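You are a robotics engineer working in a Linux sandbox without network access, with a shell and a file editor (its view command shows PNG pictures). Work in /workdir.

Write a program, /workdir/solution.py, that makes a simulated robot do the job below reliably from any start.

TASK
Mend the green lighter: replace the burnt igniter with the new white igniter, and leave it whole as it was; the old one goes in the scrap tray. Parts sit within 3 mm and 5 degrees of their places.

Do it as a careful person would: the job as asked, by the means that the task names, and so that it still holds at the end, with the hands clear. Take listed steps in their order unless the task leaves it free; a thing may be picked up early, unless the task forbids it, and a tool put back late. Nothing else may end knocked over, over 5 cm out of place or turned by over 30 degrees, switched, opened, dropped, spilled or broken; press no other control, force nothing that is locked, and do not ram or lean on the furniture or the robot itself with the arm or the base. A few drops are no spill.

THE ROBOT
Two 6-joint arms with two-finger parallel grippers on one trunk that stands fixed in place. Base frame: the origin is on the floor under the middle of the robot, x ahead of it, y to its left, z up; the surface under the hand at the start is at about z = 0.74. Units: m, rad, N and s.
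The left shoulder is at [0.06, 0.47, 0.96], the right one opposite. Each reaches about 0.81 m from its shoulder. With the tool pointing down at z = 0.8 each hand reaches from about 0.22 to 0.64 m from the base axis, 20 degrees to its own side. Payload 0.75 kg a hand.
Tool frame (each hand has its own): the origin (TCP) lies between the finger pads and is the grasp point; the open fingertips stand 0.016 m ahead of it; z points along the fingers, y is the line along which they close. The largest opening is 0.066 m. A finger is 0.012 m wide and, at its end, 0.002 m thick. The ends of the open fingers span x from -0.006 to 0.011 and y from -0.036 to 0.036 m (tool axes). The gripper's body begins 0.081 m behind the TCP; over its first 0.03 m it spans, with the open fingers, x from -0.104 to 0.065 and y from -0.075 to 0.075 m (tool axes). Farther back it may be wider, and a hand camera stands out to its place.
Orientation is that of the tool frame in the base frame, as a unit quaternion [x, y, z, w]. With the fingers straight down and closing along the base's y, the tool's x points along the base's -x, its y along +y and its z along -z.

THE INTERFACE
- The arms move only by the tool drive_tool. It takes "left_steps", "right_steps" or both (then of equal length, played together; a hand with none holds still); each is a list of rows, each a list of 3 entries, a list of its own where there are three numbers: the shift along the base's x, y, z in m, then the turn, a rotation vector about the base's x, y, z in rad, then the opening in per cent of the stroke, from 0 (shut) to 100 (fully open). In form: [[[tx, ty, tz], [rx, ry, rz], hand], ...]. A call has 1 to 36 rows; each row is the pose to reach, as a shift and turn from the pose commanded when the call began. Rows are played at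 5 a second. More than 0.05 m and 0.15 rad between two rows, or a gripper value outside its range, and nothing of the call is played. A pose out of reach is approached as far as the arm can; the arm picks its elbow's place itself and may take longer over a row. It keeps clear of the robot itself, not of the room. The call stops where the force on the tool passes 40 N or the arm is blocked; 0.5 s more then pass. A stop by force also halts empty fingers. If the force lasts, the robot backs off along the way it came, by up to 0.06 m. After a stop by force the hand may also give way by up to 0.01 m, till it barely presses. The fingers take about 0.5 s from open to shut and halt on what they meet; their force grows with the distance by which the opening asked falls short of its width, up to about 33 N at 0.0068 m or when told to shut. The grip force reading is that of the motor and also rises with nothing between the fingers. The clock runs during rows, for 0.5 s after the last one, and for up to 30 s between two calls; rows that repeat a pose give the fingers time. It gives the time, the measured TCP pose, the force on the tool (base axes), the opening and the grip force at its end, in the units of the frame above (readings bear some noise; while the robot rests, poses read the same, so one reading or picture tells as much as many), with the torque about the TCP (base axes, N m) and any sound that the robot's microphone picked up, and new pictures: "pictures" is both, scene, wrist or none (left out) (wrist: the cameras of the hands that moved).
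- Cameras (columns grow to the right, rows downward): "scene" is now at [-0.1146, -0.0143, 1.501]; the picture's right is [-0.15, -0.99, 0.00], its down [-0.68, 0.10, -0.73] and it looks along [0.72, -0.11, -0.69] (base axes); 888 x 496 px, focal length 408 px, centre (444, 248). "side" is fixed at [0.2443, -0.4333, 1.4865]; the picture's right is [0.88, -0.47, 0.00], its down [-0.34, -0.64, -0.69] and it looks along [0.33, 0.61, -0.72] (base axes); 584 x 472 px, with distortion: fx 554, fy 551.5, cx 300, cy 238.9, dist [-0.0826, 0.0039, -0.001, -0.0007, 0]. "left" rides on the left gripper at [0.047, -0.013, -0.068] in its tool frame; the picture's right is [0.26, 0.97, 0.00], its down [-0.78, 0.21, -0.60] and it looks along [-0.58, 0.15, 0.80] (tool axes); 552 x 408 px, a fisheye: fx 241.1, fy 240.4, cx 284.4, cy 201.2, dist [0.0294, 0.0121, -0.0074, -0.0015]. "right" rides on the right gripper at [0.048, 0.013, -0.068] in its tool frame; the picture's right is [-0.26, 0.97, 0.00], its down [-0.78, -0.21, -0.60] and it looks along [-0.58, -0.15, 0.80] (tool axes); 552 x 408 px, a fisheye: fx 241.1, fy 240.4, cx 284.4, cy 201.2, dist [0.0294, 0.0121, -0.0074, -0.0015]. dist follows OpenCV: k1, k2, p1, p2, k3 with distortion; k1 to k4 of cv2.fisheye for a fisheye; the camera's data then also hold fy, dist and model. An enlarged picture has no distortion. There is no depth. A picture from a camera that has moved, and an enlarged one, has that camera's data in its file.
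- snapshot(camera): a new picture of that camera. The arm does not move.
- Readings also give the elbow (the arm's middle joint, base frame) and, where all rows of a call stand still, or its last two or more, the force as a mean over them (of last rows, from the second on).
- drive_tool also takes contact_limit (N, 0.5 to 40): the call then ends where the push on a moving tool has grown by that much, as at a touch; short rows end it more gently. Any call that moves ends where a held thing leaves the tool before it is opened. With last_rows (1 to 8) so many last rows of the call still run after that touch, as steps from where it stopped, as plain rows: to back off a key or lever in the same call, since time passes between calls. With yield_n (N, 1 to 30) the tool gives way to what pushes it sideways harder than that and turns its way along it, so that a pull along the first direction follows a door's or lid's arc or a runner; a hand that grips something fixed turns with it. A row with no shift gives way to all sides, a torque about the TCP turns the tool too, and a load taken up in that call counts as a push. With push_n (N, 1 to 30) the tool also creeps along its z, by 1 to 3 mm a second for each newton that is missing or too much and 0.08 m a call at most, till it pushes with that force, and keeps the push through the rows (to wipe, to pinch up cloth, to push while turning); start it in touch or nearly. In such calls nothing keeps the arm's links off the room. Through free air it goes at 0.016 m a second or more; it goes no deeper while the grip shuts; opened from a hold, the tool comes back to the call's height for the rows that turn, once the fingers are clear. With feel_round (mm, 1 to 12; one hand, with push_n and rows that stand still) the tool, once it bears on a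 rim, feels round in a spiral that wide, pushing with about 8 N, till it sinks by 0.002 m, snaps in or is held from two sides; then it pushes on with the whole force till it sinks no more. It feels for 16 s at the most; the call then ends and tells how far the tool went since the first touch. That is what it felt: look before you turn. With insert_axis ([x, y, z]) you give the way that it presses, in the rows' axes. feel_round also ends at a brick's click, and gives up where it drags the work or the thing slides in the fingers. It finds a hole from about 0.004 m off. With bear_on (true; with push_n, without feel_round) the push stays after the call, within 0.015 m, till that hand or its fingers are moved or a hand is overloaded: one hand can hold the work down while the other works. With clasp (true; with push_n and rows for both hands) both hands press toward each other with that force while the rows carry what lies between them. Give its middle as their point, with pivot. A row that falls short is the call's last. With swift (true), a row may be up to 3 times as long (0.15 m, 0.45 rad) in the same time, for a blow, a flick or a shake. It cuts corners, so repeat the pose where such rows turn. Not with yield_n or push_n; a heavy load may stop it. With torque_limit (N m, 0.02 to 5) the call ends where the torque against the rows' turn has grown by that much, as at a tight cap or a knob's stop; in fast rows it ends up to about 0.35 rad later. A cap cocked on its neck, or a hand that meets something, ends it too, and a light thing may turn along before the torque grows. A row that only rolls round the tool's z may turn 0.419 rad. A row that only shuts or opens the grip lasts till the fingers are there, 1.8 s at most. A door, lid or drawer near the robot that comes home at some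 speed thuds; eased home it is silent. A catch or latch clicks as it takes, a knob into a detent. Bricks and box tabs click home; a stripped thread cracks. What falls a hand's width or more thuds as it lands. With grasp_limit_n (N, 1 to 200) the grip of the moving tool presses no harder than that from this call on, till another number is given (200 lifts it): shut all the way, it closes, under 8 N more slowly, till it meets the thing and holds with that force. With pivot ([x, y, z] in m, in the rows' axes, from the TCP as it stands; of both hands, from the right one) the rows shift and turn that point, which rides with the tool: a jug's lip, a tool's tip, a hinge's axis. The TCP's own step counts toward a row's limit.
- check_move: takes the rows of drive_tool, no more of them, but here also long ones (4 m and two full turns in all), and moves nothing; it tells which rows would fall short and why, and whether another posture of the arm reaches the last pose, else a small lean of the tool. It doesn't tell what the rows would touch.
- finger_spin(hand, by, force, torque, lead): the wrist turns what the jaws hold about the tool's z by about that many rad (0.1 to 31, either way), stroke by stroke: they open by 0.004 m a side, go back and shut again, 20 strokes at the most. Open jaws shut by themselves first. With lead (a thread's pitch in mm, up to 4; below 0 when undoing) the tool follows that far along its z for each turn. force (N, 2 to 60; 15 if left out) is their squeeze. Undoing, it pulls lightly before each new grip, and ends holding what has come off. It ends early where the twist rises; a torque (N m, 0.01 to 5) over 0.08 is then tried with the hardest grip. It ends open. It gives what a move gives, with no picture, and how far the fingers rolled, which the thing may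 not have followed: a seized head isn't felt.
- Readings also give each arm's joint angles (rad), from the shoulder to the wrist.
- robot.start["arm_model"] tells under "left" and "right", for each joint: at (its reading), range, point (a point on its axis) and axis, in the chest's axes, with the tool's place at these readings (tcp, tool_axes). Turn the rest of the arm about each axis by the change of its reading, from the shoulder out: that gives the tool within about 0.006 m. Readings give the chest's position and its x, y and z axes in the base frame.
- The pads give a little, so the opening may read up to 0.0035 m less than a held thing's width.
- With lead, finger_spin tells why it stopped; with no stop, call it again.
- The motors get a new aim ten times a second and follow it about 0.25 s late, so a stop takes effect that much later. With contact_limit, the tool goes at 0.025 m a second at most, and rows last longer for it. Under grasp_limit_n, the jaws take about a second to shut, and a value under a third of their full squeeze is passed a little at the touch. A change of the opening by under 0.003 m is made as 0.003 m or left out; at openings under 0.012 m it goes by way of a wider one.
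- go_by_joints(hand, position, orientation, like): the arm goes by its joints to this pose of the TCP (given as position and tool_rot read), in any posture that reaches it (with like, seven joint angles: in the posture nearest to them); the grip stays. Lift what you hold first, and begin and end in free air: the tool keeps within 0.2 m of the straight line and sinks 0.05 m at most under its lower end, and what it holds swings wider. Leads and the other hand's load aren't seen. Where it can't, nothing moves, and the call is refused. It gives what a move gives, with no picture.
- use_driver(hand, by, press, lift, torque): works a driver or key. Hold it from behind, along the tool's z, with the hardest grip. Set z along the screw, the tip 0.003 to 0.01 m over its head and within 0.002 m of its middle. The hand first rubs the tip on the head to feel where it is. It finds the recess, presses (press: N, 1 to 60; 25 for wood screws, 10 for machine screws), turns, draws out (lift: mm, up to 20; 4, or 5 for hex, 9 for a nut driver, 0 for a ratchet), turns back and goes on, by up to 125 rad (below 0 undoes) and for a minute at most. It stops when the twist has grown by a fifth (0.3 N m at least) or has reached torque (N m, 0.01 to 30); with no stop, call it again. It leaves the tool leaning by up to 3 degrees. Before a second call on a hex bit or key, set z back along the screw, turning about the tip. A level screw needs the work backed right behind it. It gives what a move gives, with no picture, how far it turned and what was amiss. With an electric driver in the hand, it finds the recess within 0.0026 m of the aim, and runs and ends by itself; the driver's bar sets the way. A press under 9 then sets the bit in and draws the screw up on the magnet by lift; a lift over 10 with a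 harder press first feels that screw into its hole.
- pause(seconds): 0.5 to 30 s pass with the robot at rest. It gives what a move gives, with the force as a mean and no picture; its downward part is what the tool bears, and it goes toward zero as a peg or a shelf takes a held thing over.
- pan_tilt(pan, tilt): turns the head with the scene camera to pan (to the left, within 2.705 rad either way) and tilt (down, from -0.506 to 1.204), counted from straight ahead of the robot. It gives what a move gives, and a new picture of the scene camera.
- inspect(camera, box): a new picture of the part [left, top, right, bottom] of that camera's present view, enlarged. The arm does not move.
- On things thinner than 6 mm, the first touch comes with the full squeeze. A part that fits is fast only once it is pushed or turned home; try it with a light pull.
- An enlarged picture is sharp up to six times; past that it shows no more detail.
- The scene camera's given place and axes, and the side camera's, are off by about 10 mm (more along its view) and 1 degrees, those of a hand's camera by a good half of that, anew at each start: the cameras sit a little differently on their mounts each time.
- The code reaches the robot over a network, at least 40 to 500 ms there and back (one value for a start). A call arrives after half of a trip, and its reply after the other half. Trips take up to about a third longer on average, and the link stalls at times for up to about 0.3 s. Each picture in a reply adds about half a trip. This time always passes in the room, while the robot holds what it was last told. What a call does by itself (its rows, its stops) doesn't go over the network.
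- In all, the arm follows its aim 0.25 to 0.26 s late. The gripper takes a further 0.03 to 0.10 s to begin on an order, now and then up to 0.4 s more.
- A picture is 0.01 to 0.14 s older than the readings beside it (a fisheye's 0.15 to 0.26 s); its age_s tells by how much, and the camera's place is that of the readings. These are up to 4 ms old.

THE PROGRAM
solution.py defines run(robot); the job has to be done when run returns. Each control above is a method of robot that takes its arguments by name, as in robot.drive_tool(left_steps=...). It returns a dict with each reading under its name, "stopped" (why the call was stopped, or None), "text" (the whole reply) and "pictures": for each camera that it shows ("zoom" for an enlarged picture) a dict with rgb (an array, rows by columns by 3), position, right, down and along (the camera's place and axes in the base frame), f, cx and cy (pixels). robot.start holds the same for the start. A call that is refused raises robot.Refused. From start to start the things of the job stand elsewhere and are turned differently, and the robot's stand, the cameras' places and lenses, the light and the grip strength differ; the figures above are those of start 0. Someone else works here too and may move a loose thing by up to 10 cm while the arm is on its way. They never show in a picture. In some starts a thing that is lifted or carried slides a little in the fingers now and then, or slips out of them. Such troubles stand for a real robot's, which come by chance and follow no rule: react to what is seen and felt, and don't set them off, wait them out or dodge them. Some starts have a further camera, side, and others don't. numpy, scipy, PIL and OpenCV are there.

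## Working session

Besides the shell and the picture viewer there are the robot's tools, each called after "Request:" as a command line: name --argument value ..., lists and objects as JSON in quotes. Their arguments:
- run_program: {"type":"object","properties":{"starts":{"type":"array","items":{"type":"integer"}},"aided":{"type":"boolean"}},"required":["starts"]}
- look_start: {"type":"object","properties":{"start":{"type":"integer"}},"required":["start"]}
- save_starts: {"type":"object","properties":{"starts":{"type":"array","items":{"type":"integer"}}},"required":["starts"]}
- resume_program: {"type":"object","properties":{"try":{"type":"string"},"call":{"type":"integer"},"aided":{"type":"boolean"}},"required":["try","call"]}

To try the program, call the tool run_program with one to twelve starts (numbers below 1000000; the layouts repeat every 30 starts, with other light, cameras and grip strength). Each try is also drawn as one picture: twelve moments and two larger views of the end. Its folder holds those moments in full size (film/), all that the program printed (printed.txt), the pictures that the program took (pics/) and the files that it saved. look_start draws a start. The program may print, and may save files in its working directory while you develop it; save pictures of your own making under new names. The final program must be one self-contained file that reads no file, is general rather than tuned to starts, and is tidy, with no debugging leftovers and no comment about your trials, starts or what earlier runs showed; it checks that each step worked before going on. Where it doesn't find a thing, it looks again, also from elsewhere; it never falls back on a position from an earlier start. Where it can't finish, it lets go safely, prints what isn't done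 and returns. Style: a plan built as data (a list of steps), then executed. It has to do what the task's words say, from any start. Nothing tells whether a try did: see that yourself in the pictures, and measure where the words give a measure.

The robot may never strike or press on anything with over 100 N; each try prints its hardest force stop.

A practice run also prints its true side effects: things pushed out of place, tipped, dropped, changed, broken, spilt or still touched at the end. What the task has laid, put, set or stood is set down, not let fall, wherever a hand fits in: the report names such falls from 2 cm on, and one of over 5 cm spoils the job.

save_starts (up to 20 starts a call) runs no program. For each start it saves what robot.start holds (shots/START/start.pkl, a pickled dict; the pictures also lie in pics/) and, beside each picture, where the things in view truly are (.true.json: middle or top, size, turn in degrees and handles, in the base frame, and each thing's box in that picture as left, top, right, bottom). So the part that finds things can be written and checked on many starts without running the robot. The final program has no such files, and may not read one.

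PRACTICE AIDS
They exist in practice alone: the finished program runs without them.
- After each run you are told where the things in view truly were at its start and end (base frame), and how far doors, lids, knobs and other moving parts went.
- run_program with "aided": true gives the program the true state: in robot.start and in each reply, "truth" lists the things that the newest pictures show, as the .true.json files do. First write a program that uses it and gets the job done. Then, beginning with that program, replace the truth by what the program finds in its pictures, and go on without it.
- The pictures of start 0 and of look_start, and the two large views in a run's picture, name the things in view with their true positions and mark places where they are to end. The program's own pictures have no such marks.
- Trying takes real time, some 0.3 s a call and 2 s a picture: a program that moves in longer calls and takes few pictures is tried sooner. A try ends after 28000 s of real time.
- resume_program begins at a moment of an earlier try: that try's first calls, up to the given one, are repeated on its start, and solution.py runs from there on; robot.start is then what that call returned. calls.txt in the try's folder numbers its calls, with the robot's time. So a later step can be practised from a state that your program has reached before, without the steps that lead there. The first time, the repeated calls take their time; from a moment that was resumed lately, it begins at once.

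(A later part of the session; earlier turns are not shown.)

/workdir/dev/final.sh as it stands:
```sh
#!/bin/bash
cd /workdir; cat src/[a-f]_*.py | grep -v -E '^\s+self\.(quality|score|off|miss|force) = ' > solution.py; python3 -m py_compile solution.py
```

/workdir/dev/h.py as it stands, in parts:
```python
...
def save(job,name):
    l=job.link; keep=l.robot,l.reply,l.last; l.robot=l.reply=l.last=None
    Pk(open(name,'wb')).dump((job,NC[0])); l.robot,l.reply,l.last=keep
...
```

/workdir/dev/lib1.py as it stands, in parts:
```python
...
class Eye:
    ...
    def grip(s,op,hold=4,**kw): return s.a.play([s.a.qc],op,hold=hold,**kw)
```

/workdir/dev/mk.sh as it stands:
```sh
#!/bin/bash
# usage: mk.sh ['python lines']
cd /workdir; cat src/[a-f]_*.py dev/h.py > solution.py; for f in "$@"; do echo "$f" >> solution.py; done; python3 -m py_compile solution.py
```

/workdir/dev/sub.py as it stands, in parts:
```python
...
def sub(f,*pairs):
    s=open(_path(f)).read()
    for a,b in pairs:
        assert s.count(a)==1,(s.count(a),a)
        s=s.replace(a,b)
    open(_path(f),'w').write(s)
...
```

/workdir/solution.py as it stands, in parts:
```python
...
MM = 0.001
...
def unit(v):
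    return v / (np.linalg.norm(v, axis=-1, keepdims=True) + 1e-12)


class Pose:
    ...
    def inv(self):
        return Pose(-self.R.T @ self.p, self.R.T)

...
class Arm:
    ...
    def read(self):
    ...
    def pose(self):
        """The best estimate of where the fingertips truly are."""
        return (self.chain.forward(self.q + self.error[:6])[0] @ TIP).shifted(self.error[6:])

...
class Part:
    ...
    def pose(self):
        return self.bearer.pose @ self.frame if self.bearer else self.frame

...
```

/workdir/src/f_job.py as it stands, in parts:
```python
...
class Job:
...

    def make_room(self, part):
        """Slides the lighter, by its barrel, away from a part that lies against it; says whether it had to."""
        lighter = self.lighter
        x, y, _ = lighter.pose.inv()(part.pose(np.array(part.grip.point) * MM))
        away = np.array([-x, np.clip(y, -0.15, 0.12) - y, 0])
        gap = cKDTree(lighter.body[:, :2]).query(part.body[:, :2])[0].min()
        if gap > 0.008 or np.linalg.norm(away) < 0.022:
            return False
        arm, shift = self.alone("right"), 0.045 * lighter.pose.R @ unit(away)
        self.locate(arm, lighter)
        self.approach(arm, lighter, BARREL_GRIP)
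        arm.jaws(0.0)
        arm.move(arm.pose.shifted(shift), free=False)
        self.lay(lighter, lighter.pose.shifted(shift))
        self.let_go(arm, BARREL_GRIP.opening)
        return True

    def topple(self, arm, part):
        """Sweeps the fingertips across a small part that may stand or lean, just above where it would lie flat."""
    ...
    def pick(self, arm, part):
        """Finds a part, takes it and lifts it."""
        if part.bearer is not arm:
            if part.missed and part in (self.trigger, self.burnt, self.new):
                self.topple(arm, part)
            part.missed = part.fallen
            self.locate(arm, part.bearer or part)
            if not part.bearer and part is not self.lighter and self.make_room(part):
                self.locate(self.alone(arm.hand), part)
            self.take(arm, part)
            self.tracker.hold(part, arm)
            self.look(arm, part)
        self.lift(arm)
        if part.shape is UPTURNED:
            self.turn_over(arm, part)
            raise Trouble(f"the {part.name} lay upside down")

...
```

```bash
cd /workdir; cat src/a_geo.py src/c_shapes.py; cat dev/h.py
```

```text
"""Mends the green lighter: collar, cover and trigger off, igniter changed, all put back.

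The joints are soft and their readings are off by degrees, so every move is aimed by the hand
cameras: outlines of the parts are fitted to the pictures, and one filter keeps track of the
parts and of the arms' errors. The job itself is the list PLAN at the end.
"""
import copy
import itertools
from collections import namedtuple

import cv2
import numpy as np
from scipy.interpolate import CubicSpline
from scipy.linalg import block_diag
from scipy.ndimage import map_coordinates
from scipy.spatial import cKDTree
from scipy.spatial.transform import Rotation

MM = 0.001
UP = np.array([0.0, 0.0, 1.0])
HANDS = ("left", "right")


class Trouble(Exception):
    """Something didn't go as it should."""


# ---------------------------------------------------------------- geometry

def rot(vector):
    return Rotation.from_rotvec(vector).as_matrix()


def rotvec(matrix):
    return Rotation.from_matrix(matrix).as_rotvec()


def unit(v):
    return v / (np.linalg.norm(v, axis=-1, keepdims=True) + 1e-12)


class Pose:
    """A rigid frame: origin p and axes R."""

    def __init__(self, p=(0, 0, 0), R=None):
        self.p = np.array(p, float)
        self.R = np.eye(3) if R is None else np.array(R, float)

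    @staticmethod
    def flat(x, y, z, yaw):
        return Pose((x, y, z), rot(UP * yaw))

    def __matmul__(self, other):
        return Pose(self.p + self.R @ other.p, self.R @ other.R)

    def __call__(self, points):
        return np.asarray(points, float) @ self.R.T + self.p

    def inv(self):
        return Pose(-self.R.T @ self.p, self.R.T)

    def shifted(self, shift):
        return Pose(self.p + shift, self.R)

    def nudged(self, twist):
        return Pose(self.p + twist[:3], rot(twist[3:]) @ self.R)

    def twist_to(self, other):
        return np.r_[other.p - self.p, rotvec(other.R @ self.R.T)]

    def raised(self, height):
        return self.shifted(UP * height)

    @property
    def yaw(self):
        return np.arctan2(-self.R[0, 1], self.R[1, 1])

    @property
    def angle(self):
        return np.linalg.norm(rotvec(self.R))


def at(x, y, z, R=None):
    """A pose given in mm."""
    return Pose(np.array([x, y, z]) * MM, R)


def pointing(heading, lean):
    """Tool axes: fingers down, camera on the side of `heading`, fingertips leaning that way; in degrees."""
    return Rotation.from_euler("ZYX", [heading, -lean, 180], degrees=True).as_matrix()


class Chain:
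    """Kinematics of one arm, from the robot's own arm model."""
    JOINTS = [0, 1, 3, 4, 5, 6]

    def __init__(self, model, chest):
        self.rest = np.array(model["at"])[self.JOINTS]
        self.range = np.array(model["range"])[self.JOINTS]
        self.points = np.array(model["point"])[self.JOINTS] + chest
        self.axes = unit(np.array(model["axis"])[self.JOINTS])
        axes = Rotation.from_matrix(np.array(model["tool_axes"]).T).as_matrix()
        self.tool = Pose(np.array(model["tcp"]) + chest, axes)

    def forward(self, q):
        """The TCP's pose and its Jacobian."""
        link, axes, points = Pose(), [], []
        for point, axis, R in zip(self.points, self.axes, rot(self.axes * (q - self.rest)[:, None])):
            axes.append(link.R @ axis)
            points.append(link(point))
            link = link @ Pose(point - R @ point, R)
        tcp = link @ self.tool
        return tcp, np.vstack([np.cross(axes, tcp.p - points).T, np.transpose(axes)])

    def inverse(self, tcp, q):
        for _ in range(50):
            here, J = self.forward(q)
            miss = here.twist_to(tcp)
            if np.abs(miss).max() < 1e-6:
                break
            step = np.linalg.solve(J.T @ J + 1e-6 * np.eye(6), J.T @ miss)
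            q = q + step / max(1.0, np.abs(step).max() / 0.3)
        return q


# ---------------------------------------------------------------- the things' shapes
# In mm. The lighter's y points to its tail, its x to the trigger's side, and z is counted from the
# surface that it lies on; the cover and the trigger share its frame when they are in place.

def box(x, y, middle=0.0):
    return [(a, b + middle) for a, b in ((-x, -y), (x, -y), (x, y), (-x, y), (-x, -y))]


def mirrored(corners, middle=2.5):
    return [(2 * middle - x, y) for x, y in corners[::-1]]


TABLE_Z, BOARD_Z, TRAY_FLOOR = 0.740, 0.751, 4 * MM
SEAM, HEIGHT, BARREL_X, BARREL_TOP = 13.0, 26.0, -6.8, 18.0
COLLAR_ON, COLLAR_OFF, BARREL_TIP = -30.0, -122.0, -150.0
OUTLINE = [(2.8, -17.3), (6.1, -14.3), (11.3, -11.4), (16.5, -8.3), (21.5, -3.1), (25.1, 4.2), (26.8, 14.0),
           (27.0, 24.0), (26.3, 34.0), (25.2, 44.0), (22.3, 64.0), (19.4, 84.0), (17.0, 104.0),
           (14.8, 124.0), (12.9, 133.8), (10.3, 140.6), (5.6, 144.7), (-2.0, 146.5), (-8.0, 146.8),
           (-15.0, 146.0), (-21.4, 143.5), (-25.0, 137.2), (-26.5, 128.0), (-26.9, 104.0), (-26.5, 84.0),
           (-25.8, 64.0), (-24.8, 44.0), (-23.5, 24.0), (-21.6, 4.1), (-20.0, -5.8), (-17.5, -18.3)]
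RIM = [(0.08, 20.0), (0.14, 22.0), (0.42, 23.5), (0.95, 24.7), (1.85, 25.5), (3.0, 26.0)]
OCTAGON = [(7, 1), (0, 8), (0, 18), (7, 25)]
ROD = [(5 - 5 * np.cos(a), SEAM + 5 * np.sin(a)) for a in np.linspace(-1.5, 1.5, 21)]

BOARD = [Edges.straight("cool", box(128, 318), [(0, 0)], 5.0)]
TRAY = [Edges.straight("light", box(36, 41), [(0, 5)], 2.0), Edges.straight("dark", box(43, 48), [(0, 21)], 2.0)]
COVER = [Edges.curved("green", OUTLINE, RIM, 2.0)]
SHELL = [Edges.curved("green", OUTLINE, [(0, SEAM - 1), (0, SEAM)], 2.0)]
BARREL = [Edges.straight("cool", [(BARREL_X + 5 * s, y) for y in (-104, -48)[::s]], ROD, 2.0).fainter()
          for s in (1, -1)]
COLLAR = [Edges.straight("dark", [(12 * s, y) for y in (-8, 12)[::s]], OCTAGON, 1.0) for s in (1, -1)] + [
    Edges.straight("dark", [(x * s, 13 * s) for x in xs], [(0, 7), (0, top)], 0.4)
    for s, wide, top in ((1, 11, 21), (-1, 9.5, 19)) for xs in ((wide, 5.5), (-5.5, -wide))]
LEVER = [(1.4, 41.6), (-12.9, 41.6), (-12.9, 2.1), (-6.85, 2.1), (-6.85, 19.2), (-1.2, 23.0), (4.9, 24.2),
         (12.55, 22.9), (17.9, 19.85), (17.9, 41.6), (10.5, 41.6)]
TAB = [(10.5, 41.6), (10.5, 48.6), (1.4, 48.6), (1.4, 41.6)]
TRIGGER = [Edges.straight("red", LEVER + TAB[1:], [(0, 21)], 1.0)]
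UPTURNED = [Edges.straight("red", mirrored(LEVER + LEVER[:1]), [(0, 21)], 1.0),
            Edges.straight("red", mirrored(TAB), [(0, 9)], 1.0).fainter()]
PLUNGER = Edges.straight("dark", [(-3.6, -12), (-3.6, -20.4), (3.6, -20.4), (3.6, -12)], [(0, 2.6), (0, 9.4)], 1.0)
NEW = [Edges.straight("gleam", [(5.5, 9.5), (5.5, 20.35), (-5.5, 20.35), (-5.5, 9.5)], [(0, 11.7)], 0.8),
       Edges.straight("light", [(-5.9, 5), (-5.9, -11), (5.9, -11), (5.9, 5)], [(0, 11.7)], 1.0),
       Edges.straight("brass", [(-5.5, 9), (5.5, 9)], [(0, 11.7)], 0.8).fainter(), PLUNGER]
NEW_FROM_AFAR = [Edges.straight("brass", box(5.5, 5.7, 14.7), [(0, 1), (0, 11.7)], 0.8),
                 Edges.straight("dark", box(5.5, 5.7, 14.7), [(0, 1), (0, 11.7)], 1.6),
                 Edges.straight("light", box(5.9, 10, -1), [(0, 11.7)], 1.6),
                 Edges.straight("dark", box(3.6, 4.5, -16), [(0, 2.6), (0, 9.4)], 0.8)]
BURNT = [Edges.straight("dark", [(5.9, -11), (5.9, 20.5), (-5.9, 20.5), (-5.9, -11)], [(0, 0.5), (0, 11.5)], 1.0),
         Edges.straight("dark", [(-5.7, 8.8), (5.7, 8.8)], [(0, 11.7)], 0.8), PLUNGER.fainter()]

# The fingers and their rail, in the frame of their tips, and the hand cameras' usual poses in that frame; in m.
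TIP, STROKE = at(2.5, 0, 16), 0.066
RAIL = np.array([(-0.02, y, z) for y in (-0.01, 0.01) for z in (-0.08, -0.1)])
MOUNT = {"left": Pose((0.0450, -0.0126, -0.0836), rot([-0.5434, -0.4182, 1.2640])),
         "right": Pose((0.0451, 0.0126, -0.0835), rot([-0.4478, -0.5826, 1.7592]))}


def finger_section(width, side, up, bulge=0.0):
    """The four corners of one finger's cross-section, `up` metres from its tip."""
    inner, outer = width / 2 + 0.09 * up, width / 2 + 0.00156 + 0.451 * up + bulge
    front, back = 0.005 + 0.2 * up, -0.005 - 0.328 * up
    return np.array([[front, side * outer, -up], [front, side * inner, -up],
                     [back, side * inner, -up], [back, side * outer, -up]])


def finger_edges(width):
    points, along = [], []
    for side in (-1, 1):
        end, root = finger_section(width, side, 0.0), finger_section(width, side, 0.03)
        for a, b in ((root[0], end[0]), (end[1], end[2]), (end[2], root[2])):
            n = int(np.linalg.norm(b - a) / 0.0012)
            points += [a + (b - a) * (i + 0.5) / n for i in range(1, n - 1)]
            along += [side * unit(b - a)] * (n - 2)
    return Edges("dark", np.array(points)[:, None], np.array(along))


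# ------------- dev harness
import pickle, os, time, io
np.set_printoptions(linewidth=200,formatter=dict(float=lambda x:'%.1f'%x,int=lambda x:'%d'%x))
def fmt(p): return '%s%s'%(np.round(p.p*1e3,1),np.round(np.degrees(rotvec(p.R)),1))
LOG=open('log.txt','w'); LOOKS=[]; NC=[0]; TRUTH={}; RAW=[]
def log(*a): print('',file=LOG); print(*a,file=LOG,flush=True,end='')
_call=Link.call
def call(s,c,**k):
    NC[0]+=1
    class Spy:
        Refused=s.robot.Refused
        def __getattr__(_,n):
            def f(**kk):
                r=getattr(robot,n)(**kk); s.last=r; return r
            return f
    robot=s.robot; s.robot=Spy(); s.last=None
    try: return _call(s,c,**k)
    finally:
        s.robot=robot; r=s.last
        if r:
            for t in r.get('truth',[]):
                if 'centre' in t: TRUTH[t['name']]=t
            extra=[l[:150] for l in r['text'].splitlines() if not l.startswith(('stops so','left','right','chest','head','time','truth','pict'))]
            if c=='drive_tool':
                a=s.arms['right_steps' in k]; h=a.hand
                print('\n  #%d t%.0f %s n%d tip%s F%s w%.1f %s'%(NC[0],r['time_s'],h[0].upper(),len(k[h+'_steps']),np.round(a.pose.p*1e3,1),np.round(r[h+'_contact_force']).astype(int),a.width*1e3,' '.join(extra)),end='',file=LOG)
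            elif c=='snapshot': s.pos=list(r['pictures'][k['camera']]['position']); s.n=NC[0]
Link.call=call
_play=Arm.play
def play(s,*a,**k):
    _play(s,*a,**k); print(' e%s'%np.round((s.command-s.q)*1e3).astype(int),file=LOG,end='')
Arm.play=play
_move=Arm.move
def move(s,goal,opening=None,free=True):
    _move(s,goal,opening,free); print(' miss',np.round(goal.twist_to(s.pose)*[1e3,1e3,1e3,57.3,57.3,57.3],1),'' if free else 'touch',file=LOG,end='')
Arm.move=move
_fit=Tracker.fit
def fit(s,a,pic,part,reach,least):
    rel=a.pose.inv()@part.pose; t0=a.pose; ok=_fit(s,a,pic,part,reach,least); d=(a.pose@rel).twist_to(part.pose)*[1e3,1e3,1e3,57.3,57.3,57.3]
    log('    fit[%d] #%d %s %s%s r%d %s %.2f n%d chi%.0f d%s tipd%s'%(len(LOOKS),a.link.n,a.hand[0].upper(),part.name,'(held)'*part.held,reach,'ok' if ok else 'NO',*s.quality,np.round(d,1),np.round((a.pose.p-t0.p)*1e3,1)),fmt(part.pose) if ok and part.name!='board' else '')
    c=a.pose@a.mount
    LOOKS.append(dict(hand=a.hand,position=a.link.pos,n=a.link.n,cam=(c.p,c.R),clear=np.packbits(pic.clear),part=part.name,pose=(part.pose.p,part.pose.R),shape=[(e.channel,e.rings,e.along,e.faint) for e in part.shape],truth=dict(TRUTH)))
    return ok
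Tracker.fit=fit
_seek=Job.seek
def seek(s,pic,part,c,r,h=0.0):
    p=_seek(s,pic,part,c,r,h); log('    seek %s %.2f'%(part.name,s.score),fmt(p) if p else None); return p
Job.seek=seek
_mount=find_mount
def find_mount(p,h,w):
    m=_mount(p,h,w); log('    mount',h,m and fmt(MOUNT[h].inv()@m)); return m
_lift=Job.lift; _let=Job.let_go
def note(s):
    if hasattr(s,'miss'): log('   SEAT',s.miss[0]*1e3,fmt(s.miss[1])); del s.miss; truth()
def lift(s,a): note(s); _lift(s,a)
def let_go(s,a,o): note(s); _let(s,a,o)
Job.lift=lift; Job.let_go=let_go
def truth():
    log('   TRUTH',*['%s %s y%.0f t%.0f |'%(n[:9],np.round(np.array(t['centre'])*1e3).astype(int),t['yaw'],t['tilt']) for n,t in TRUTH.items() if 'gas l' not in n])
class Pk(pickle.Pickler):
    def persistent_id(s,o):
        for n in ('Pose','Part','Arm','Link','Job','Tracker','Chain','Edges','Grip'):
            if o is globals()[n]: return n
class Up(pickle.Unpickler):
    def persistent_load(s,n): return globals()[n]
def save(job,name):
    l=job.link; keep=l.robot,l.reply,l.last; l.robot=l.reply=l.last=None
    Pk(open(name,'wb')).dump((job,NC[0])); l.robot,l.reply,l.last=keep
def load(robot,name):
    job,NC[0]=Up(open('/workdir/runs/'+name,'rb')).load(); job.link.robot=robot; job.link.reply=robot.start
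    for p in job.parts: p.missed=getattr(p,'missed',False); p.grip=IGNITER_GRIP if 'igniter' in p.name else p.grip; p.faces=(TRIGGER,UPTURNED) if p is job.trigger else None
    job.left.side,job.right.side=1,-1
    return job
RESUME=None; LAST=99; PATCH=lambda job:None
def run(robot):
    job,first=(load(robot,'%s/state%d.pkl'%RESUME[:2]),RESUME[-1]) if RESUME else (Job(robot),0)
    PATCH(job); job.link.last=None; t0=time.process_time(); marks=[]
    try:
        for number,(title,skill,*arguments) in enumerate(PLAN):
            if number<first: continue
            save(job,'state%d.pkl'%number); marks.append('%d@%d'%(number,NC[0]))
            if number>LAST: break
            job.link.sounds.clear(); CARRY[:]=0,number
            for _ in range(ATTEMPTS):
                log('=== %d %s (call %d)'%(number,title,NC[0]))
                trouble=attempt(skill,job,*arguments); truth()
                if hasattr(job,'off'): log('   off',fmt(job.off)); del job.off
                if hasattr(job,'force'): log('   force',job.force); marks.append('f%d'%job.force); del job.force
                if not trouble: break
                print('TROUBLE',number,'call',NC[0],trouble[:160]); log('!!! TROUBLE',trouble)
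                for _ in range(3):
                    t=attempt(job.regroup)
                    if not t: break
                    print('  regroup:',t[:100]); log('!!! regroup',t)
            else:
                attempt(job.withdraw); print('NOT DONE',number); break
        else: print('MENDED')
    finally:
        pickle.dump(LOOKS,open('looks.pkl','wb')); print(*marks,'cpu %.0f'%(time.process_time()-t0))
# slips on purpose: SLIP={step:(nth carry in that step, how)}; how = 'drop'
SLIP={}; CARRY=[0,None]
_carry=Job.carry
def carry(s,arm,pose,free=True):
    CARRY[0]+=1; k=(CARRY[1],CARRY[0])
    if k in SLIP:
        part=s.load(arm); start=part.pose; t=SLIP.pop(k); log('### SLIP',part.name,t)
        arm.move(start.nudged(start.twist_to(pose)*t)@part.frame.inv(),free=free); w=arm.width
        arm.play([arm.command],min(STROKE,w+0.008),rest=2); arm.play([arm.command],0.0,rest=4); truth()
        raise Trouble('dropped on purpose')
    return _carry(s,arm,pose,free)
Job.carry=carry
def shove(job,hand,name,dx,dy,yaw=0):
    """test: lay a part elsewhere without the program knowing"""
    arm,part=job.alone(hand),getattr(job,name); before=part.pose
    if name=='collar':
        job.locate(arm,job.lighter); job.locate(arm,part); job.take(arm,part); job.tracker.hold(part,arm); job.slide_collar([-140,-160,-180]); job.lift(arm)
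    else: job.pick(arm,part)
    goal=Pose.flat(before.p[0]+dx*MM,before.p[1]+dy*MM,0,np.radians(yaw)); job.set_down(arm,goal); job.lay(part,before); truth()
def once(name,fn):
    """test: replace a Job method for its first call"""
    orig=getattr(Job,name)
    def f(s,*a):
        setattr(Job,name,orig); return fn(s,orig,*a)
    setattr(Job,name,f)
def pickrun(robot,cands):
    """choose the saved state whose try matches this start"""
    for cand in cands:
        job,_=Up(open('/workdir/runs/%s/state%d.pkl'%cand[:2],'rb')).load()
        q=np.array(robot.start['right_joint angles'])[Chain.JOINTS]; l=np.array(robot.start['left_joint angles'])[Chain.JOINTS]
        yield np.abs(job.right.q-q).sum()+np.abs(job.left.q-l).sum(),cand
_run=run
def run(robot):
    global RESUME
    if isinstance(RESUME,list): RESUME=min(pickrun(robot,RESUME))[1]; print('resumed',RESUME)
    _run(robot)
def flip(job,x,y,yaw):
    """test: lay the trigger upside down there"""
    global LEAN; job.link.last=None; arm,part=job.alone('right'),job.trigger
    for n in range(4):
        LEAN=35; job.pick(arm,part); LEAN=24
        arm.move(at(400,-280,840,pointing(120,20))); arm.move(at(400,-280,840,pointing(120,-105))); arm.move(at(400,-280,825,pointing(120,-105)))
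        job.lose(part); job.grips.pop(arm); arm.jaws(0.05); arm.move(at(400,-280,850,pointing(120,0)))
        job.locate(arm,part); truth(); print('flipped:',part.shape is UPTURNED,fmt(part.pose))
        if part.shape is UPTURNED: break
    job.take(arm,part); job.tracker.hold(part,arm); job.look(arm,part); job.lift(arm)
    job.set_down(arm,Pose.flat(x*MM,y*MM,0,np.radians(yaw))); job.lose(part); job.locate(arm,part); truth(); save(job,'state99.pkl'); print('laid at call',NC[0])
_turn=Job.turn_over
def turn_over(s,arm,part):
    orig=Arm.play
    def p(a,*x,**k):
        orig(a,*x,**k)
        if FILM: s.snapshot(arm); s.link.call('snapshot',camera='scene'); t=TRUTH['red trigger']; print(' T',np.round(np.array(t['centre'])*1e3).astype(int),'y%.0f t%.0f'%(t['yaw'],t['tilt']),file=LOG,end='')
    Arm.play=p
    try: _turn(s,arm,part)
    finally: Arm.play=orig
Job.turn_over=turn_over; FILM=False
def slipped(j,name,x,y):
    """test: go on just after a slip"""
    j.link.last=None
    for a in j.arms: a.read(); a.restart()
    part=getattr(j,name); j.lay(part,at(x,y,0)); part.fallen=True; j.let_go(j.right,12)
def drops(job,hand,name,n,seed=0):
    """test: drop a part again and again on its way between its seat and its place aside"""
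    job.link.last=None; arm,part=job.alone(hand),getattr(job,name); rng=np.random.default_rng(int(abs(job.left.q.sum())*1e5)+seed)
    key=[k for k in ('red trigger','green case cover','white igniter','burnt igniter') if {'new':'white','burnt':'burnt'}.get(name,name) in k][0]
    for i in range(n):
        for _ in range(5):
            t=attempt(job.pick,arm,part)
            if not t: break
            print('  trouble',t[:80]); log('!!!',t)
            for _ in range(3):
                if not attempt(job.regroup): break
        else: print('GAVE UP at call',NC[0]); raise SystemExit
        a=job.lighter.pose@part.seat; b={'new':at(485,285,0),'burnt':job.tray.pose}.get(name) or job.free_place(part); s=rng.uniform(0,1)
        goal=job.cruising(part,Pose.flat(*(a.p+(b.p-a.p)*s)[:2],0,a.yaw)).shifted(rng.normal(0,0.004,3))
        t=attempt(job.carry,arm,goal); w=arm.width
        attempt(lambda:(arm.play([arm.command],min(STROKE,w+0.008),rest=2),arm.play([arm.command],0.0,rest=4)))
        attempt(job.regroup); attempt(job.snapshot,arm); attempt(lambda:job.link.call('snapshot',camera='scene')); t=TRUTH[key]
        print('drop %.2f call %d'%(s,NC[0]),np.round(np.array(t['centre'])*1e3).astype(int),'y%.0f t%.0f'%(t['yaw'],t['tilt'])); save(job,'state%d.pkl'%(50+i))
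_topple=Job.topple
def topple(s,arm,part):
    log('### topple',part.name); _topple(s,arm,part); s.link.call('snapshot',camera='scene'); s.snapshot(arm); truth()
    t=[v for k,v in TRUTH.items() if {'new':'white'}.get(part.name.split()[0],part.name.split()[0]) in k][0]; print('  toppled',np.round(np.array(t['centre'])*1e3).astype(int),'y%.0f t%.0f'%(t['yaw'],t['tilt']))
Job.topple=topple
```

```bash
cd /workdir; cp -r src old/src_102; cat > /tmp/e.py <<'EOF'
exec(open('/workdir/dev/sub.py').read())
sub('src/f_job.py',
('''    def make_room(self, part):
        """Slides the lighter, by its barrel, away from a part that lies against it; says whether it had to."""
        lighter = self.lighter
        x, y, _ = lighter.pose.inv()(part.pose(np.array(part.grip.point) * MM))
        away = np.array([-x, np.clip(y, -0.15, 0.12) - y, 0])
''','''    def way_to_lighter(self, part):
        """The level way from a part's grip to the lighter's middle line."""
        x, y, _ = self.lighter.pose.inv()(part.pose(np.array(part.grip.point) * MM))
        return self.lighter.pose.R @ [-x, np.clip(y, -0.15, 0.12) - y, 0]

    def make_room(self, part):
        """Slides the lighter, by its barrel, away from a part that lies against it; says whether it had to."""
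        lighter, away = self.lighter, self.way_to_lighter(part)
'''),
('0.045 * lighter.pose.R @ unit(away)','0.045 * unit(away)'),
('''            if part.missed and part in (self.trigger, self.burnt, self.new):
                self.topple(arm, part)
''','''            small = part in (self.trigger, self.burnt, self.new)
            if small and part.missed and np.linalg.norm(self.way_to_lighter(part)) > 0.05:
                self.topple(arm, part)
'''))
EOF
cat dev/sub.py; python3 /tmp/e.py; diff old/src_102/f_job.py src/f_job.py; bash dev/final.sh; awk 'length>120' solution.py; grep -n "pickle\|self.quality\|self.score\|self.off\b\|self.miss\b\|self.force" solution.py; wc -l solution.py
```

```text
def _path(f): return '/workdir/'+(f if '/' in f else 'src/'+f)
def sub(f,*pairs):
    s=open(_path(f)).read()
    for a,b in pairs:
        assert s.count(a)==1,(s.count(a),a)
        s=s.replace(a,b)
    open(_path(f),'w').write(s)
def between(f,a,b,new):
    s=open(_path(f)).read(); i=s.index(a); j=s.index(b,i)
    open(_path(f),'w').write(s[:i]+new+s[j:])
237a238,242
>     def way_to_lighter(self, part):
>         """The level way from a part's grip to the lighter's middle line."""
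>         x, y, _ = self.lighter.pose.inv()(part.pose(np.array(part.grip.point) * MM))
>         return self.lighter.pose.R @ [-x, np.clip(y, -0.15, 0.12) - y, 0]
> 
240,242c245
<         lighter = self.lighter
<         x, y, _ = lighter.pose.inv()(part.pose(np.array(part.grip.point) * MM))
<         away = np.array([-x, np.clip(y, -0.15, 0.12) - y, 0])
---
>         lighter, away = self.lighter, self.way_to_lighter(part)
246c249
<         arm, shift = self.alone("right"), 0.045 * lighter.pose.R @ unit(away)
---
>         arm, shift = self.alone("right"), 0.045 * unit(away)
274c277,278
<             if part.missed and part in (self.trigger, self.burnt, self.new):
---
>             small = part in (self.trigger, self.burnt, self.new)
>             if small and part.missed and np.linalg.norm(self.way_to_lighter(part)) > 0.05:
1384 solution.py
```

Request:
run_program --starts '[127,128,129,130]'

```text
start 127: the program ran to its end; ended at 510 s after 445 calls; force stops 0; side effects: none; picture: runs/103_start127/film.png
truly, at the start (base frame, m): white igniter middle [0.485, 0.284, 0.757], turned -90.0 degrees; red trigger middle [0.575, 0.171, 0.764], turned -90.0 degrees; green case cover middle [0.572, 0.202, 0.771], turned -90.0 degrees; nose collar middle [0.565, 0.116, 0.764], turned 88.0 degrees; scrap tray top [0.485, -0.135, 0.755], turned -90.0 degrees; scrap tray middle [0.485, -0.135, 0.762], turned -90.0 degrees; gas lighter board middle [0.555, 0.12, 0.745], turned -90.0 degrees; green lighter middle [0.572, 0.146, 0.76], turned -90.0 degrees
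truly, at the end (base frame, m): white igniter middle [0.578, 0.208, 0.766], turned -90.0 degrees; red trigger middle [0.575, 0.17, 0.764], turned -90.0 degrees; green case cover middle [0.573, 0.2, 0.771], turned -90.0 degrees; nose collar middle [0.565, 0.114, 0.764], turned 179.0 degrees; burnt igniter middle [0.485, -0.134, 0.761], turned -91.0 degrees; scrap tray top [0.485, -0.135, 0.755], turned -90.0 degrees; scrap tray middle [0.485, -0.135, 0.762], turned -90.0 degrees; green lighter middle [0.572, 0.144, 0.76], turned -90.0 degrees; gas lighter board middle [0.555, 0.12, 0.745], turned -90.0 degrees
Trouble at 'close the cover': a move was stopped: stopped in row 2 (left hand): the held thing left the tool; the commanded pose is now the measured one.
The lighter is mended.

start 128: the program ran to its end; ended at 504 s after 486 calls; force stops 0; side effects: none; picture: runs/103_start128/film.png
truly, at the start (base frame, m): white igniter middle [0.485, 0.285, 0.757], turned -90.0 degrees; red trigger middle [0.574, 0.172, 0.764], turned -90.0 degrees; green case cover middle [0.572, 0.202, 0.771], turned -90.0 degrees; nose collar middle [0.565, 0.116, 0.764], turned 88.0 degrees; scrap tray top [0.485, -0.135, 0.755], turned -90.0 degrees; scrap tray middle [0.485, -0.135, 0.762], turned -90.0 degrees; gas lighter board middle [0.555, 0.12, 0.745], turned -90.0 degrees; green lighter middle [0.572, 0.146, 0.76], turned -90.0 degrees
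truly, at the end (base frame, m): white igniter middle [0.577, 0.21, 0.766], turned -90.0 degrees; red trigger middle [0.573, 0.172, 0.764], turned -89.0 degrees; green case cover middle [0.571, 0.202, 0.771], turned -90.0 degrees; nose collar middle [0.564, 0.115, 0.764], turned 179.0 degrees; burnt igniter middle [0.485, -0.132, 0.761], turned -90.0 degrees; scrap tray top [0.485, -0.135, 0.755], turned -90.0 degrees; scrap tray middle [0.485, -0.135, 0.762], turned -90.0 degrees; green lighter middle [0.571, 0.146, 0.76], turned -90.0 degrees; gas lighter board middle [0.555, 0.12, 0.745], turned -90.0 degrees
Trouble at 'close the cover': the cover isn't where it should be.
Trouble at 'close the cover': a move was stopped: stopped in row 3 (left hand): the held thing left the tool; the commanded pose is now the measured one.
Trouble at 'put the lighter back': a move was stopped: stopped in row 5 (left hand): the held thing left the tool; the commanded pose is now the measured one.
The lighter is mended.

start 129: the program ran to its end; ended at 512 s after 419 calls; force stops 0; side effects: none; picture: runs/103_start129/film.png
truly, at the start (base frame, m): white igniter middle [0.485, 0.285, 0.757], turned -90.0 degrees; red trigger middle [0.574, 0.172, 0.764], turned -90.0 degrees; green case cover middle [0.572, 0.202, 0.771], turned -90.0 degrees; nose collar middle [0.565, 0.116, 0.764], turned 88.0 degrees; scrap tray top [0.485, -0.135, 0.755], turned -90.0 degrees; scrap tray middle [0.485, -0.135, 0.762], turned -90.0 degrees; gas lighter board middle [0.555, 0.12, 0.745], turned -90.0 degrees; green lighter middle [0.572, 0.146, 0.76], turned -90.0 degrees
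truly, at the end (base frame, m): white igniter middle [0.578, 0.208, 0.766], turned -90.0 degrees; red trigger middle [0.574, 0.17, 0.764], turned -90.0 degrees; green case cover middle [0.572, 0.2, 0.771], turned -90.0 degrees; nose collar middle [0.564, 0.114, 0.764], turned 179.0 degrees; burnt igniter middle [0.485, -0.132, 0.761], turned -89.0 degrees; scrap tray top [0.485, -0.135, 0.755], turned -90.0 degrees; scrap tray middle [0.485, -0.135, 0.762], turned -90.0 degrees; green lighter middle [0.571, 0.144, 0.76], turned -90.0 degrees; gas lighter board middle [0.555, 0.12, 0.745], turned -90.0 degrees
The lighter is mended.

start 130: the program ran to its end; ended at 436 s after 388 calls; force stops 0; side effects: none; picture: runs/103_start130/film.png
truly, at the start (base frame, m): white igniter middle [0.485, 0.284, 0.757], turned -90.0 degrees; red trigger middle [0.575, 0.171, 0.764], turned -90.0 degrees; green case cover middle [0.572, 0.202, 0.771], turned -90.0 degrees; nose collar middle [0.565, 0.116, 0.764], turned 88.0 degrees; scrap tray top [0.485, -0.135, 0.755], turned -90.0 degrees; scrap tray middle [0.485, -0.135, 0.762], turned -90.0 degrees; green lighter middle [0.572, 0.146, 0.76], turned -90.0 degrees; gas lighter board middle [0.555, 0.12, 0.745], turned -90.0 degrees
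truly, at the end (base frame, m): white igniter middle [0.579, 0.209, 0.766], turned -91.0 degrees; red trigger middle [0.575, 0.17, 0.764], turned -90.0 degrees; green case cover middle [0.573, 0.201, 0.771], turned -90.0 degrees; nose collar middle [0.565, 0.114, 0.764], turned 179.0 degrees; burnt igniter middle [0.483, -0.133, 0.761], turned -90.0 degrees; scrap tray top [0.485, -0.135, 0.755], turned -90.0 degrees; scrap tray middle [0.485, -0.135, 0.762], turned -90.0 degrees; green lighter middle [0.573, 0.145, 0.76], turned -91.0 degrees; gas lighter board middle [0.555, 0.12, 0.745], turned -90.0 degrees
The lighter is mended.
```

```bash
cd /workdir; cp -r src old/src_103; cp solution.py old/final_103.py
```

```text
(no output)
```

View /workdir/runs/103_start128/film.png

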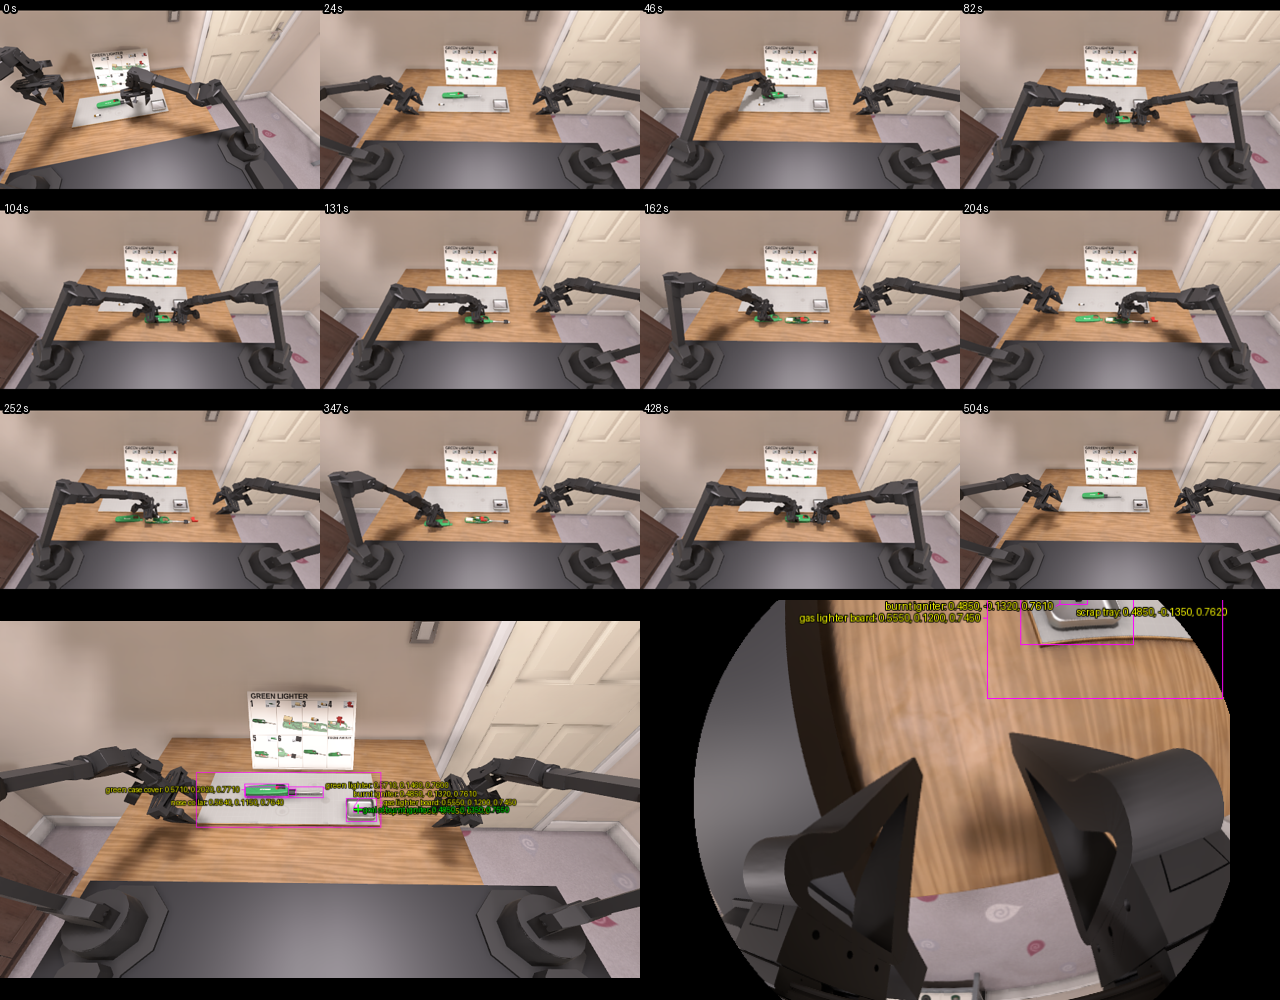

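```bash
cd /workdir; ls runs/103_start128 | head; grep -n "held thing\|heard" runs/103_start12[78]/calls.txt | cut -c1-260; sed -n 1,3p runs/103_start128/calls.txt | cut -c1-400
```

```text
calls.txt
film
film.png
pics
printed.txt
solution.py
1 3.8 s drive_tool
2 7.6 s drive_tool
3 8.8 s pan_tilt
```

```bash
cd /workdir; bash dev/mk.sh; tail -3 solution.py | cut -c1-100
```

```text
    log('### topple',part.name); _topple(s,arm,part); s.link.call('snapshot',camera='scene'); s.snap
    t=[v for k,v in TRUTH.items() if {'new':'white'}.get(part.name.split()[0],part.name.split()[0]) 
Job.topple=topple
```

Request:
run_program --starts '[127,128,131,132]' --aided true

```text
start 127: the program ran to its end; ended at 492 s after 426 calls; force stops 0; side effects: none; picture: runs/104_start127/film.png
truly, at the start (base frame, m): white igniter middle [0.485, 0.284, 0.757], turned -90.0 degrees; red trigger middle [0.575, 0.171, 0.764], turned -90.0 degrees; green case cover middle [0.572, 0.202, 0.771], turned -90.0 degrees; nose collar middle [0.565, 0.116, 0.764], turned 88.0 degrees; scrap tray top [0.485, -0.135, 0.755], turned -90.0 degrees; scrap tray middle [0.485, -0.135, 0.762], turned -90.0 degrees; gas lighter board middle [0.555, 0.12, 0.745], turned -90.0 degrees; green lighter middle [0.572, 0.146, 0.76], turned -90.0 degrees
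truly, at the end (base frame, m): white igniter middle [0.579, 0.209, 0.766], turned -90.0 degrees; red trigger middle [0.576, 0.171, 0.764], turned -90.0 degrees; green case cover middle [0.573, 0.201, 0.771], turned -90.0 degrees; nose collar middle [0.567, 0.115, 0.764], turned 180.0 degrees; burnt igniter middle [0.485, -0.132, 0.761], turned -93.0 degrees; scrap tray top [0.485, -0.135, 0.755], turned -90.0 degrees; scrap tray middle [0.485, -0.135, 0.762], turned -90.0 degrees; green lighter middle [0.574, 0.145, 0.76], turned -90.0 degrees; gas lighter board middle [0.555, 0.12, 0.745], turned -90.0 degrees
TROUBLE 3 call 127 a move was stopped: stopped in row 2 (right hand): the held thing left the tool; the commanded pose is now the measured one
MENDED
0@0 1@12 2@38 f22 3@97 f8 4@140 5@165 6@192 7@222 8@253 9@284 f10 10@328 f18 11@397 12@425 cpu 20

start 128: the program ran to its end; ended at 448 s after 421 calls; force stops 0; side effects: none; picture: runs/104_start128/film.png
truly, at the start (base frame, m): white igniter middle [0.485, 0.285, 0.757], turned -90.0 degrees; red trigger middle [0.574, 0.172, 0.764], turned -90.0 degrees; green case cover middle [0.572, 0.202, 0.771], turned -90.0 degrees; nose collar middle [0.565, 0.116, 0.764], turned 88.0 degrees; scrap tray top [0.485, -0.135, 0.755], turned -90.0 degrees; scrap tray middle [0.485, -0.135, 0.762], turned -90.0 degrees; gas lighter board middle [0.555, 0.12, 0.745], turned -90.0 degrees; green lighter middle [0.572, 0.146, 0.76], turned -90.0 degrees
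truly, at the end (base frame, m): white igniter middle [0.578, 0.208, 0.766], turned -90.0 degrees; red trigger middle [0.574, 0.17, 0.764], turned -90.0 degrees; green case cover middle [0.572, 0.2, 0.771], turned -90.0 degrees; nose collar middle [0.565, 0.114, 0.764], turned 179.0 degrees; burnt igniter middle [0.484, -0.133, 0.761], turned -90.0 degrees; scrap tray top [0.485, -0.135, 0.755], turned -90.0 degrees; scrap tray middle [0.485, -0.135, 0.762], turned -90.0 degrees; green lighter middle [0.572, 0.144, 0.76], turned -90.0 degrees; gas lighter board middle [0.555, 0.12, 0.745], turned -90.0 degrees
TROUBLE 8 call 242 a move was stopped: stopped in row 3 (right hand): the held thing left the tool; the commanded pose is now the measured one
MENDED
0@0 1@12 2@38 f20 3@91 f8 4@124 5@135 6@162 7@193 8@226 9@285 f14 10@332 f14 11@393 12@420 cpu 25

start 131: the program ran to its end; ended at 514 s after 473 calls; force stops 0; side effects: none; picture: runs/104_start131/film.png
truly, at the start (base frame, m): white igniter middle [0.485, 0.285, 0.757], turned -90.0 degrees; red trigger middle [0.574, 0.172, 0.764], turned -90.0 degrees; green case cover middle [0.572, 0.202, 0.771], turned -90.0 degrees; nose collar middle [0.565, 0.116, 0.764], turned 88.0 degrees; scrap tray top [0.485, -0.135, 0.755], turned -90.0 degrees; scrap tray middle [0.485, -0.135, 0.762], turned -90.0 degrees; gas lighter board middle [0.555, 0.12, 0.745], turned -90.0 degrees; green lighter middle [0.572, 0.146, 0.76], turned -90.0 degrees
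truly, at the end (base frame, m): white igniter middle [0.579, 0.211, 0.766], turned -90.0 degrees; red trigger middle [0.576, 0.173, 0.764], turned -90.0 degrees; green case cover middle [0.574, 0.203, 0.771], turned -90.0 degrees; nose collar middle [0.566, 0.117, 0.764], turned 179.0 degrees; burnt igniter middle [0.484, -0.131, 0.761], turned -91.0 degrees; scrap tray top [0.485, -0.135, 0.755], turned -90.0 degrees; scrap tray middle [0.485, -0.135, 0.762], turned -90.0 degrees; green lighter middle [0.574, 0.147, 0.76], turned -90.0 degrees; gas lighter board middle [0.555, 0.12, 0.745], turned -90.0 degrees
MENDED
0@0 1@12 2@46 f18 3@97 f6 4@140 5@152 6@179 7@208 8@247 9@280 f8 10@366 f24 11@445 12@472 cpu 21

start 132: the program ran to its end; ended at 657 s after 434 calls; force stops 0; side effects: none; picture: runs/104_start132/film.png
truly, at the start (base frame, m): white igniter middle [0.485, 0.284, 0.757], turned -90.0 degrees; red trigger middle [0.575, 0.171, 0.764], turned -90.0 degrees; green case cover middle [0.572, 0.202, 0.771], turned -90.0 degrees; nose collar middle [0.565, 0.116, 0.764], turned 88.0 degrees; scrap tray top [0.485, -0.135, 0.755], turned -90.0 degrees; scrap tray middle [0.485, -0.135, 0.762], turned -90.0 degrees; green lighter middle [0.572, 0.146, 0.76], turned -90.0 degrees; gas lighter board middle [0.555, 0.12, 0.745], turned -90.0 degrees
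truly, at the end (base frame, m): white igniter middle [0.579, 0.208, 0.766], turned -90.0 degrees; red trigger middle [0.575, 0.17, 0.764], turned -90.0 degrees; green case cover middle [0.573, 0.2, 0.771], turned -90.0 degrees; nose collar middle [0.565, 0.114, 0.764], turned 179.0 degrees; burnt igniter middle [0.485, -0.135, 0.761], turned -92.0 degrees; scrap tray top [0.485, -0.135, 0.755], turned -90.0 degrees; scrap tray middle [0.485, -0.135, 0.762], turned -90.0 degrees; green lighter middle [0.573, 0.144, 0.76], turned -90.0 degrees; gas lighter board middle [0.555, 0.12, 0.745], turned -90.0 degrees
MENDED
0@0 1@12 2@38 f12 3@95 f12 4@144 5@156 6@183 7@212 8@243 9@276 f16 10@331 f12 11@394 12@433 cpu 22
```

```bash
cd /workdir; ls runs/103_start128/pics | grep png | wc -l; awk '$4!="drive_tool"{print $1,$2,$4}' runs/103_start128/calls.txt | awk '$1>265 && $1<380' | tr '\n' ';'; ls runs/103_start128/pics | grep png | sed -n 70,130p | tr '\n' ' '
```

```text
124
266 276.9 snapshot;273 284.3 snapshot;275 285.7 snapshot;277 287.0 snapshot;286 295.0 snapshot;290 299.9 snapshot;293 306.6 snapshot;295 309.4 snapshot;297 311.5 snapshot;299 313.6 snapshot;301 316.5 snapshot;303 318.6 snapshot;305 319.9 snapshot;309 323.1 snapshot;311 324.9 snapshot;319 334.0 snapshot;321 336.5 snapshot;323 337.6 snapshot;327 340.6 snapshot;331 343.8 snapshot;335 346.8 snapshot;337 348.7 snapshot;344 356.9 snapshot;347 359.5 snapshot;350 361.6 snapshot;355 367.2 snapshot;372 388.5 snapshot;374 391.3 snapshot;377 396.7 snapshot;379 398.6 snapshot;294_right.png 298_right.png 300_right.png 308_right.png 310_right.png 312_right.png 322_right.png 326_right.png 329_left.png 331_left.png 334_left.png 336_left.png 338_left.png 340_left.png 342_left.png 346_left.png 348_left.png 357_left.png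 359_left.png 361_left.png 365_left.png 369_left.png 374_left.png 376_left.png 383_left.png 386_left.png 389_left.png 395_left.png 413_right.png 415_right.png 418_left.png 420_left.png 422_left.png 426_left.png 431_left.png 434_right.png 436_right.png 438_right.png 442_right.png 444_left.png 467_left.png 479_left.png 481_left.png 483_left.png 487_left.png 489_left.png 498_left.png 500_left.png 503_left.png 507_left.png 511_left.png 515_left.png 517_left.png 523_left.png 530_left.png 
```

```bash
cd /workdir/runs/103_start128/pics; python3 -c "
from PIL import Image,ImageDraw
fs='329 331 334 336 338 340 342 346 348 357 359 361 365 369 374 376'.split()
W=Image.new('RGB',(4*400,4*296))
for i,f in enumerate(fs):
    im=Image.open(f+'_left.png').convert('RGB').resize((400,296)); ImageDraw.Draw(im).text((4,4),f,fill='yellow'); W.paste(im,(i%4*400,i//4*296))
W.save('/tmp/m.png')"
```

```text
(no output)
```

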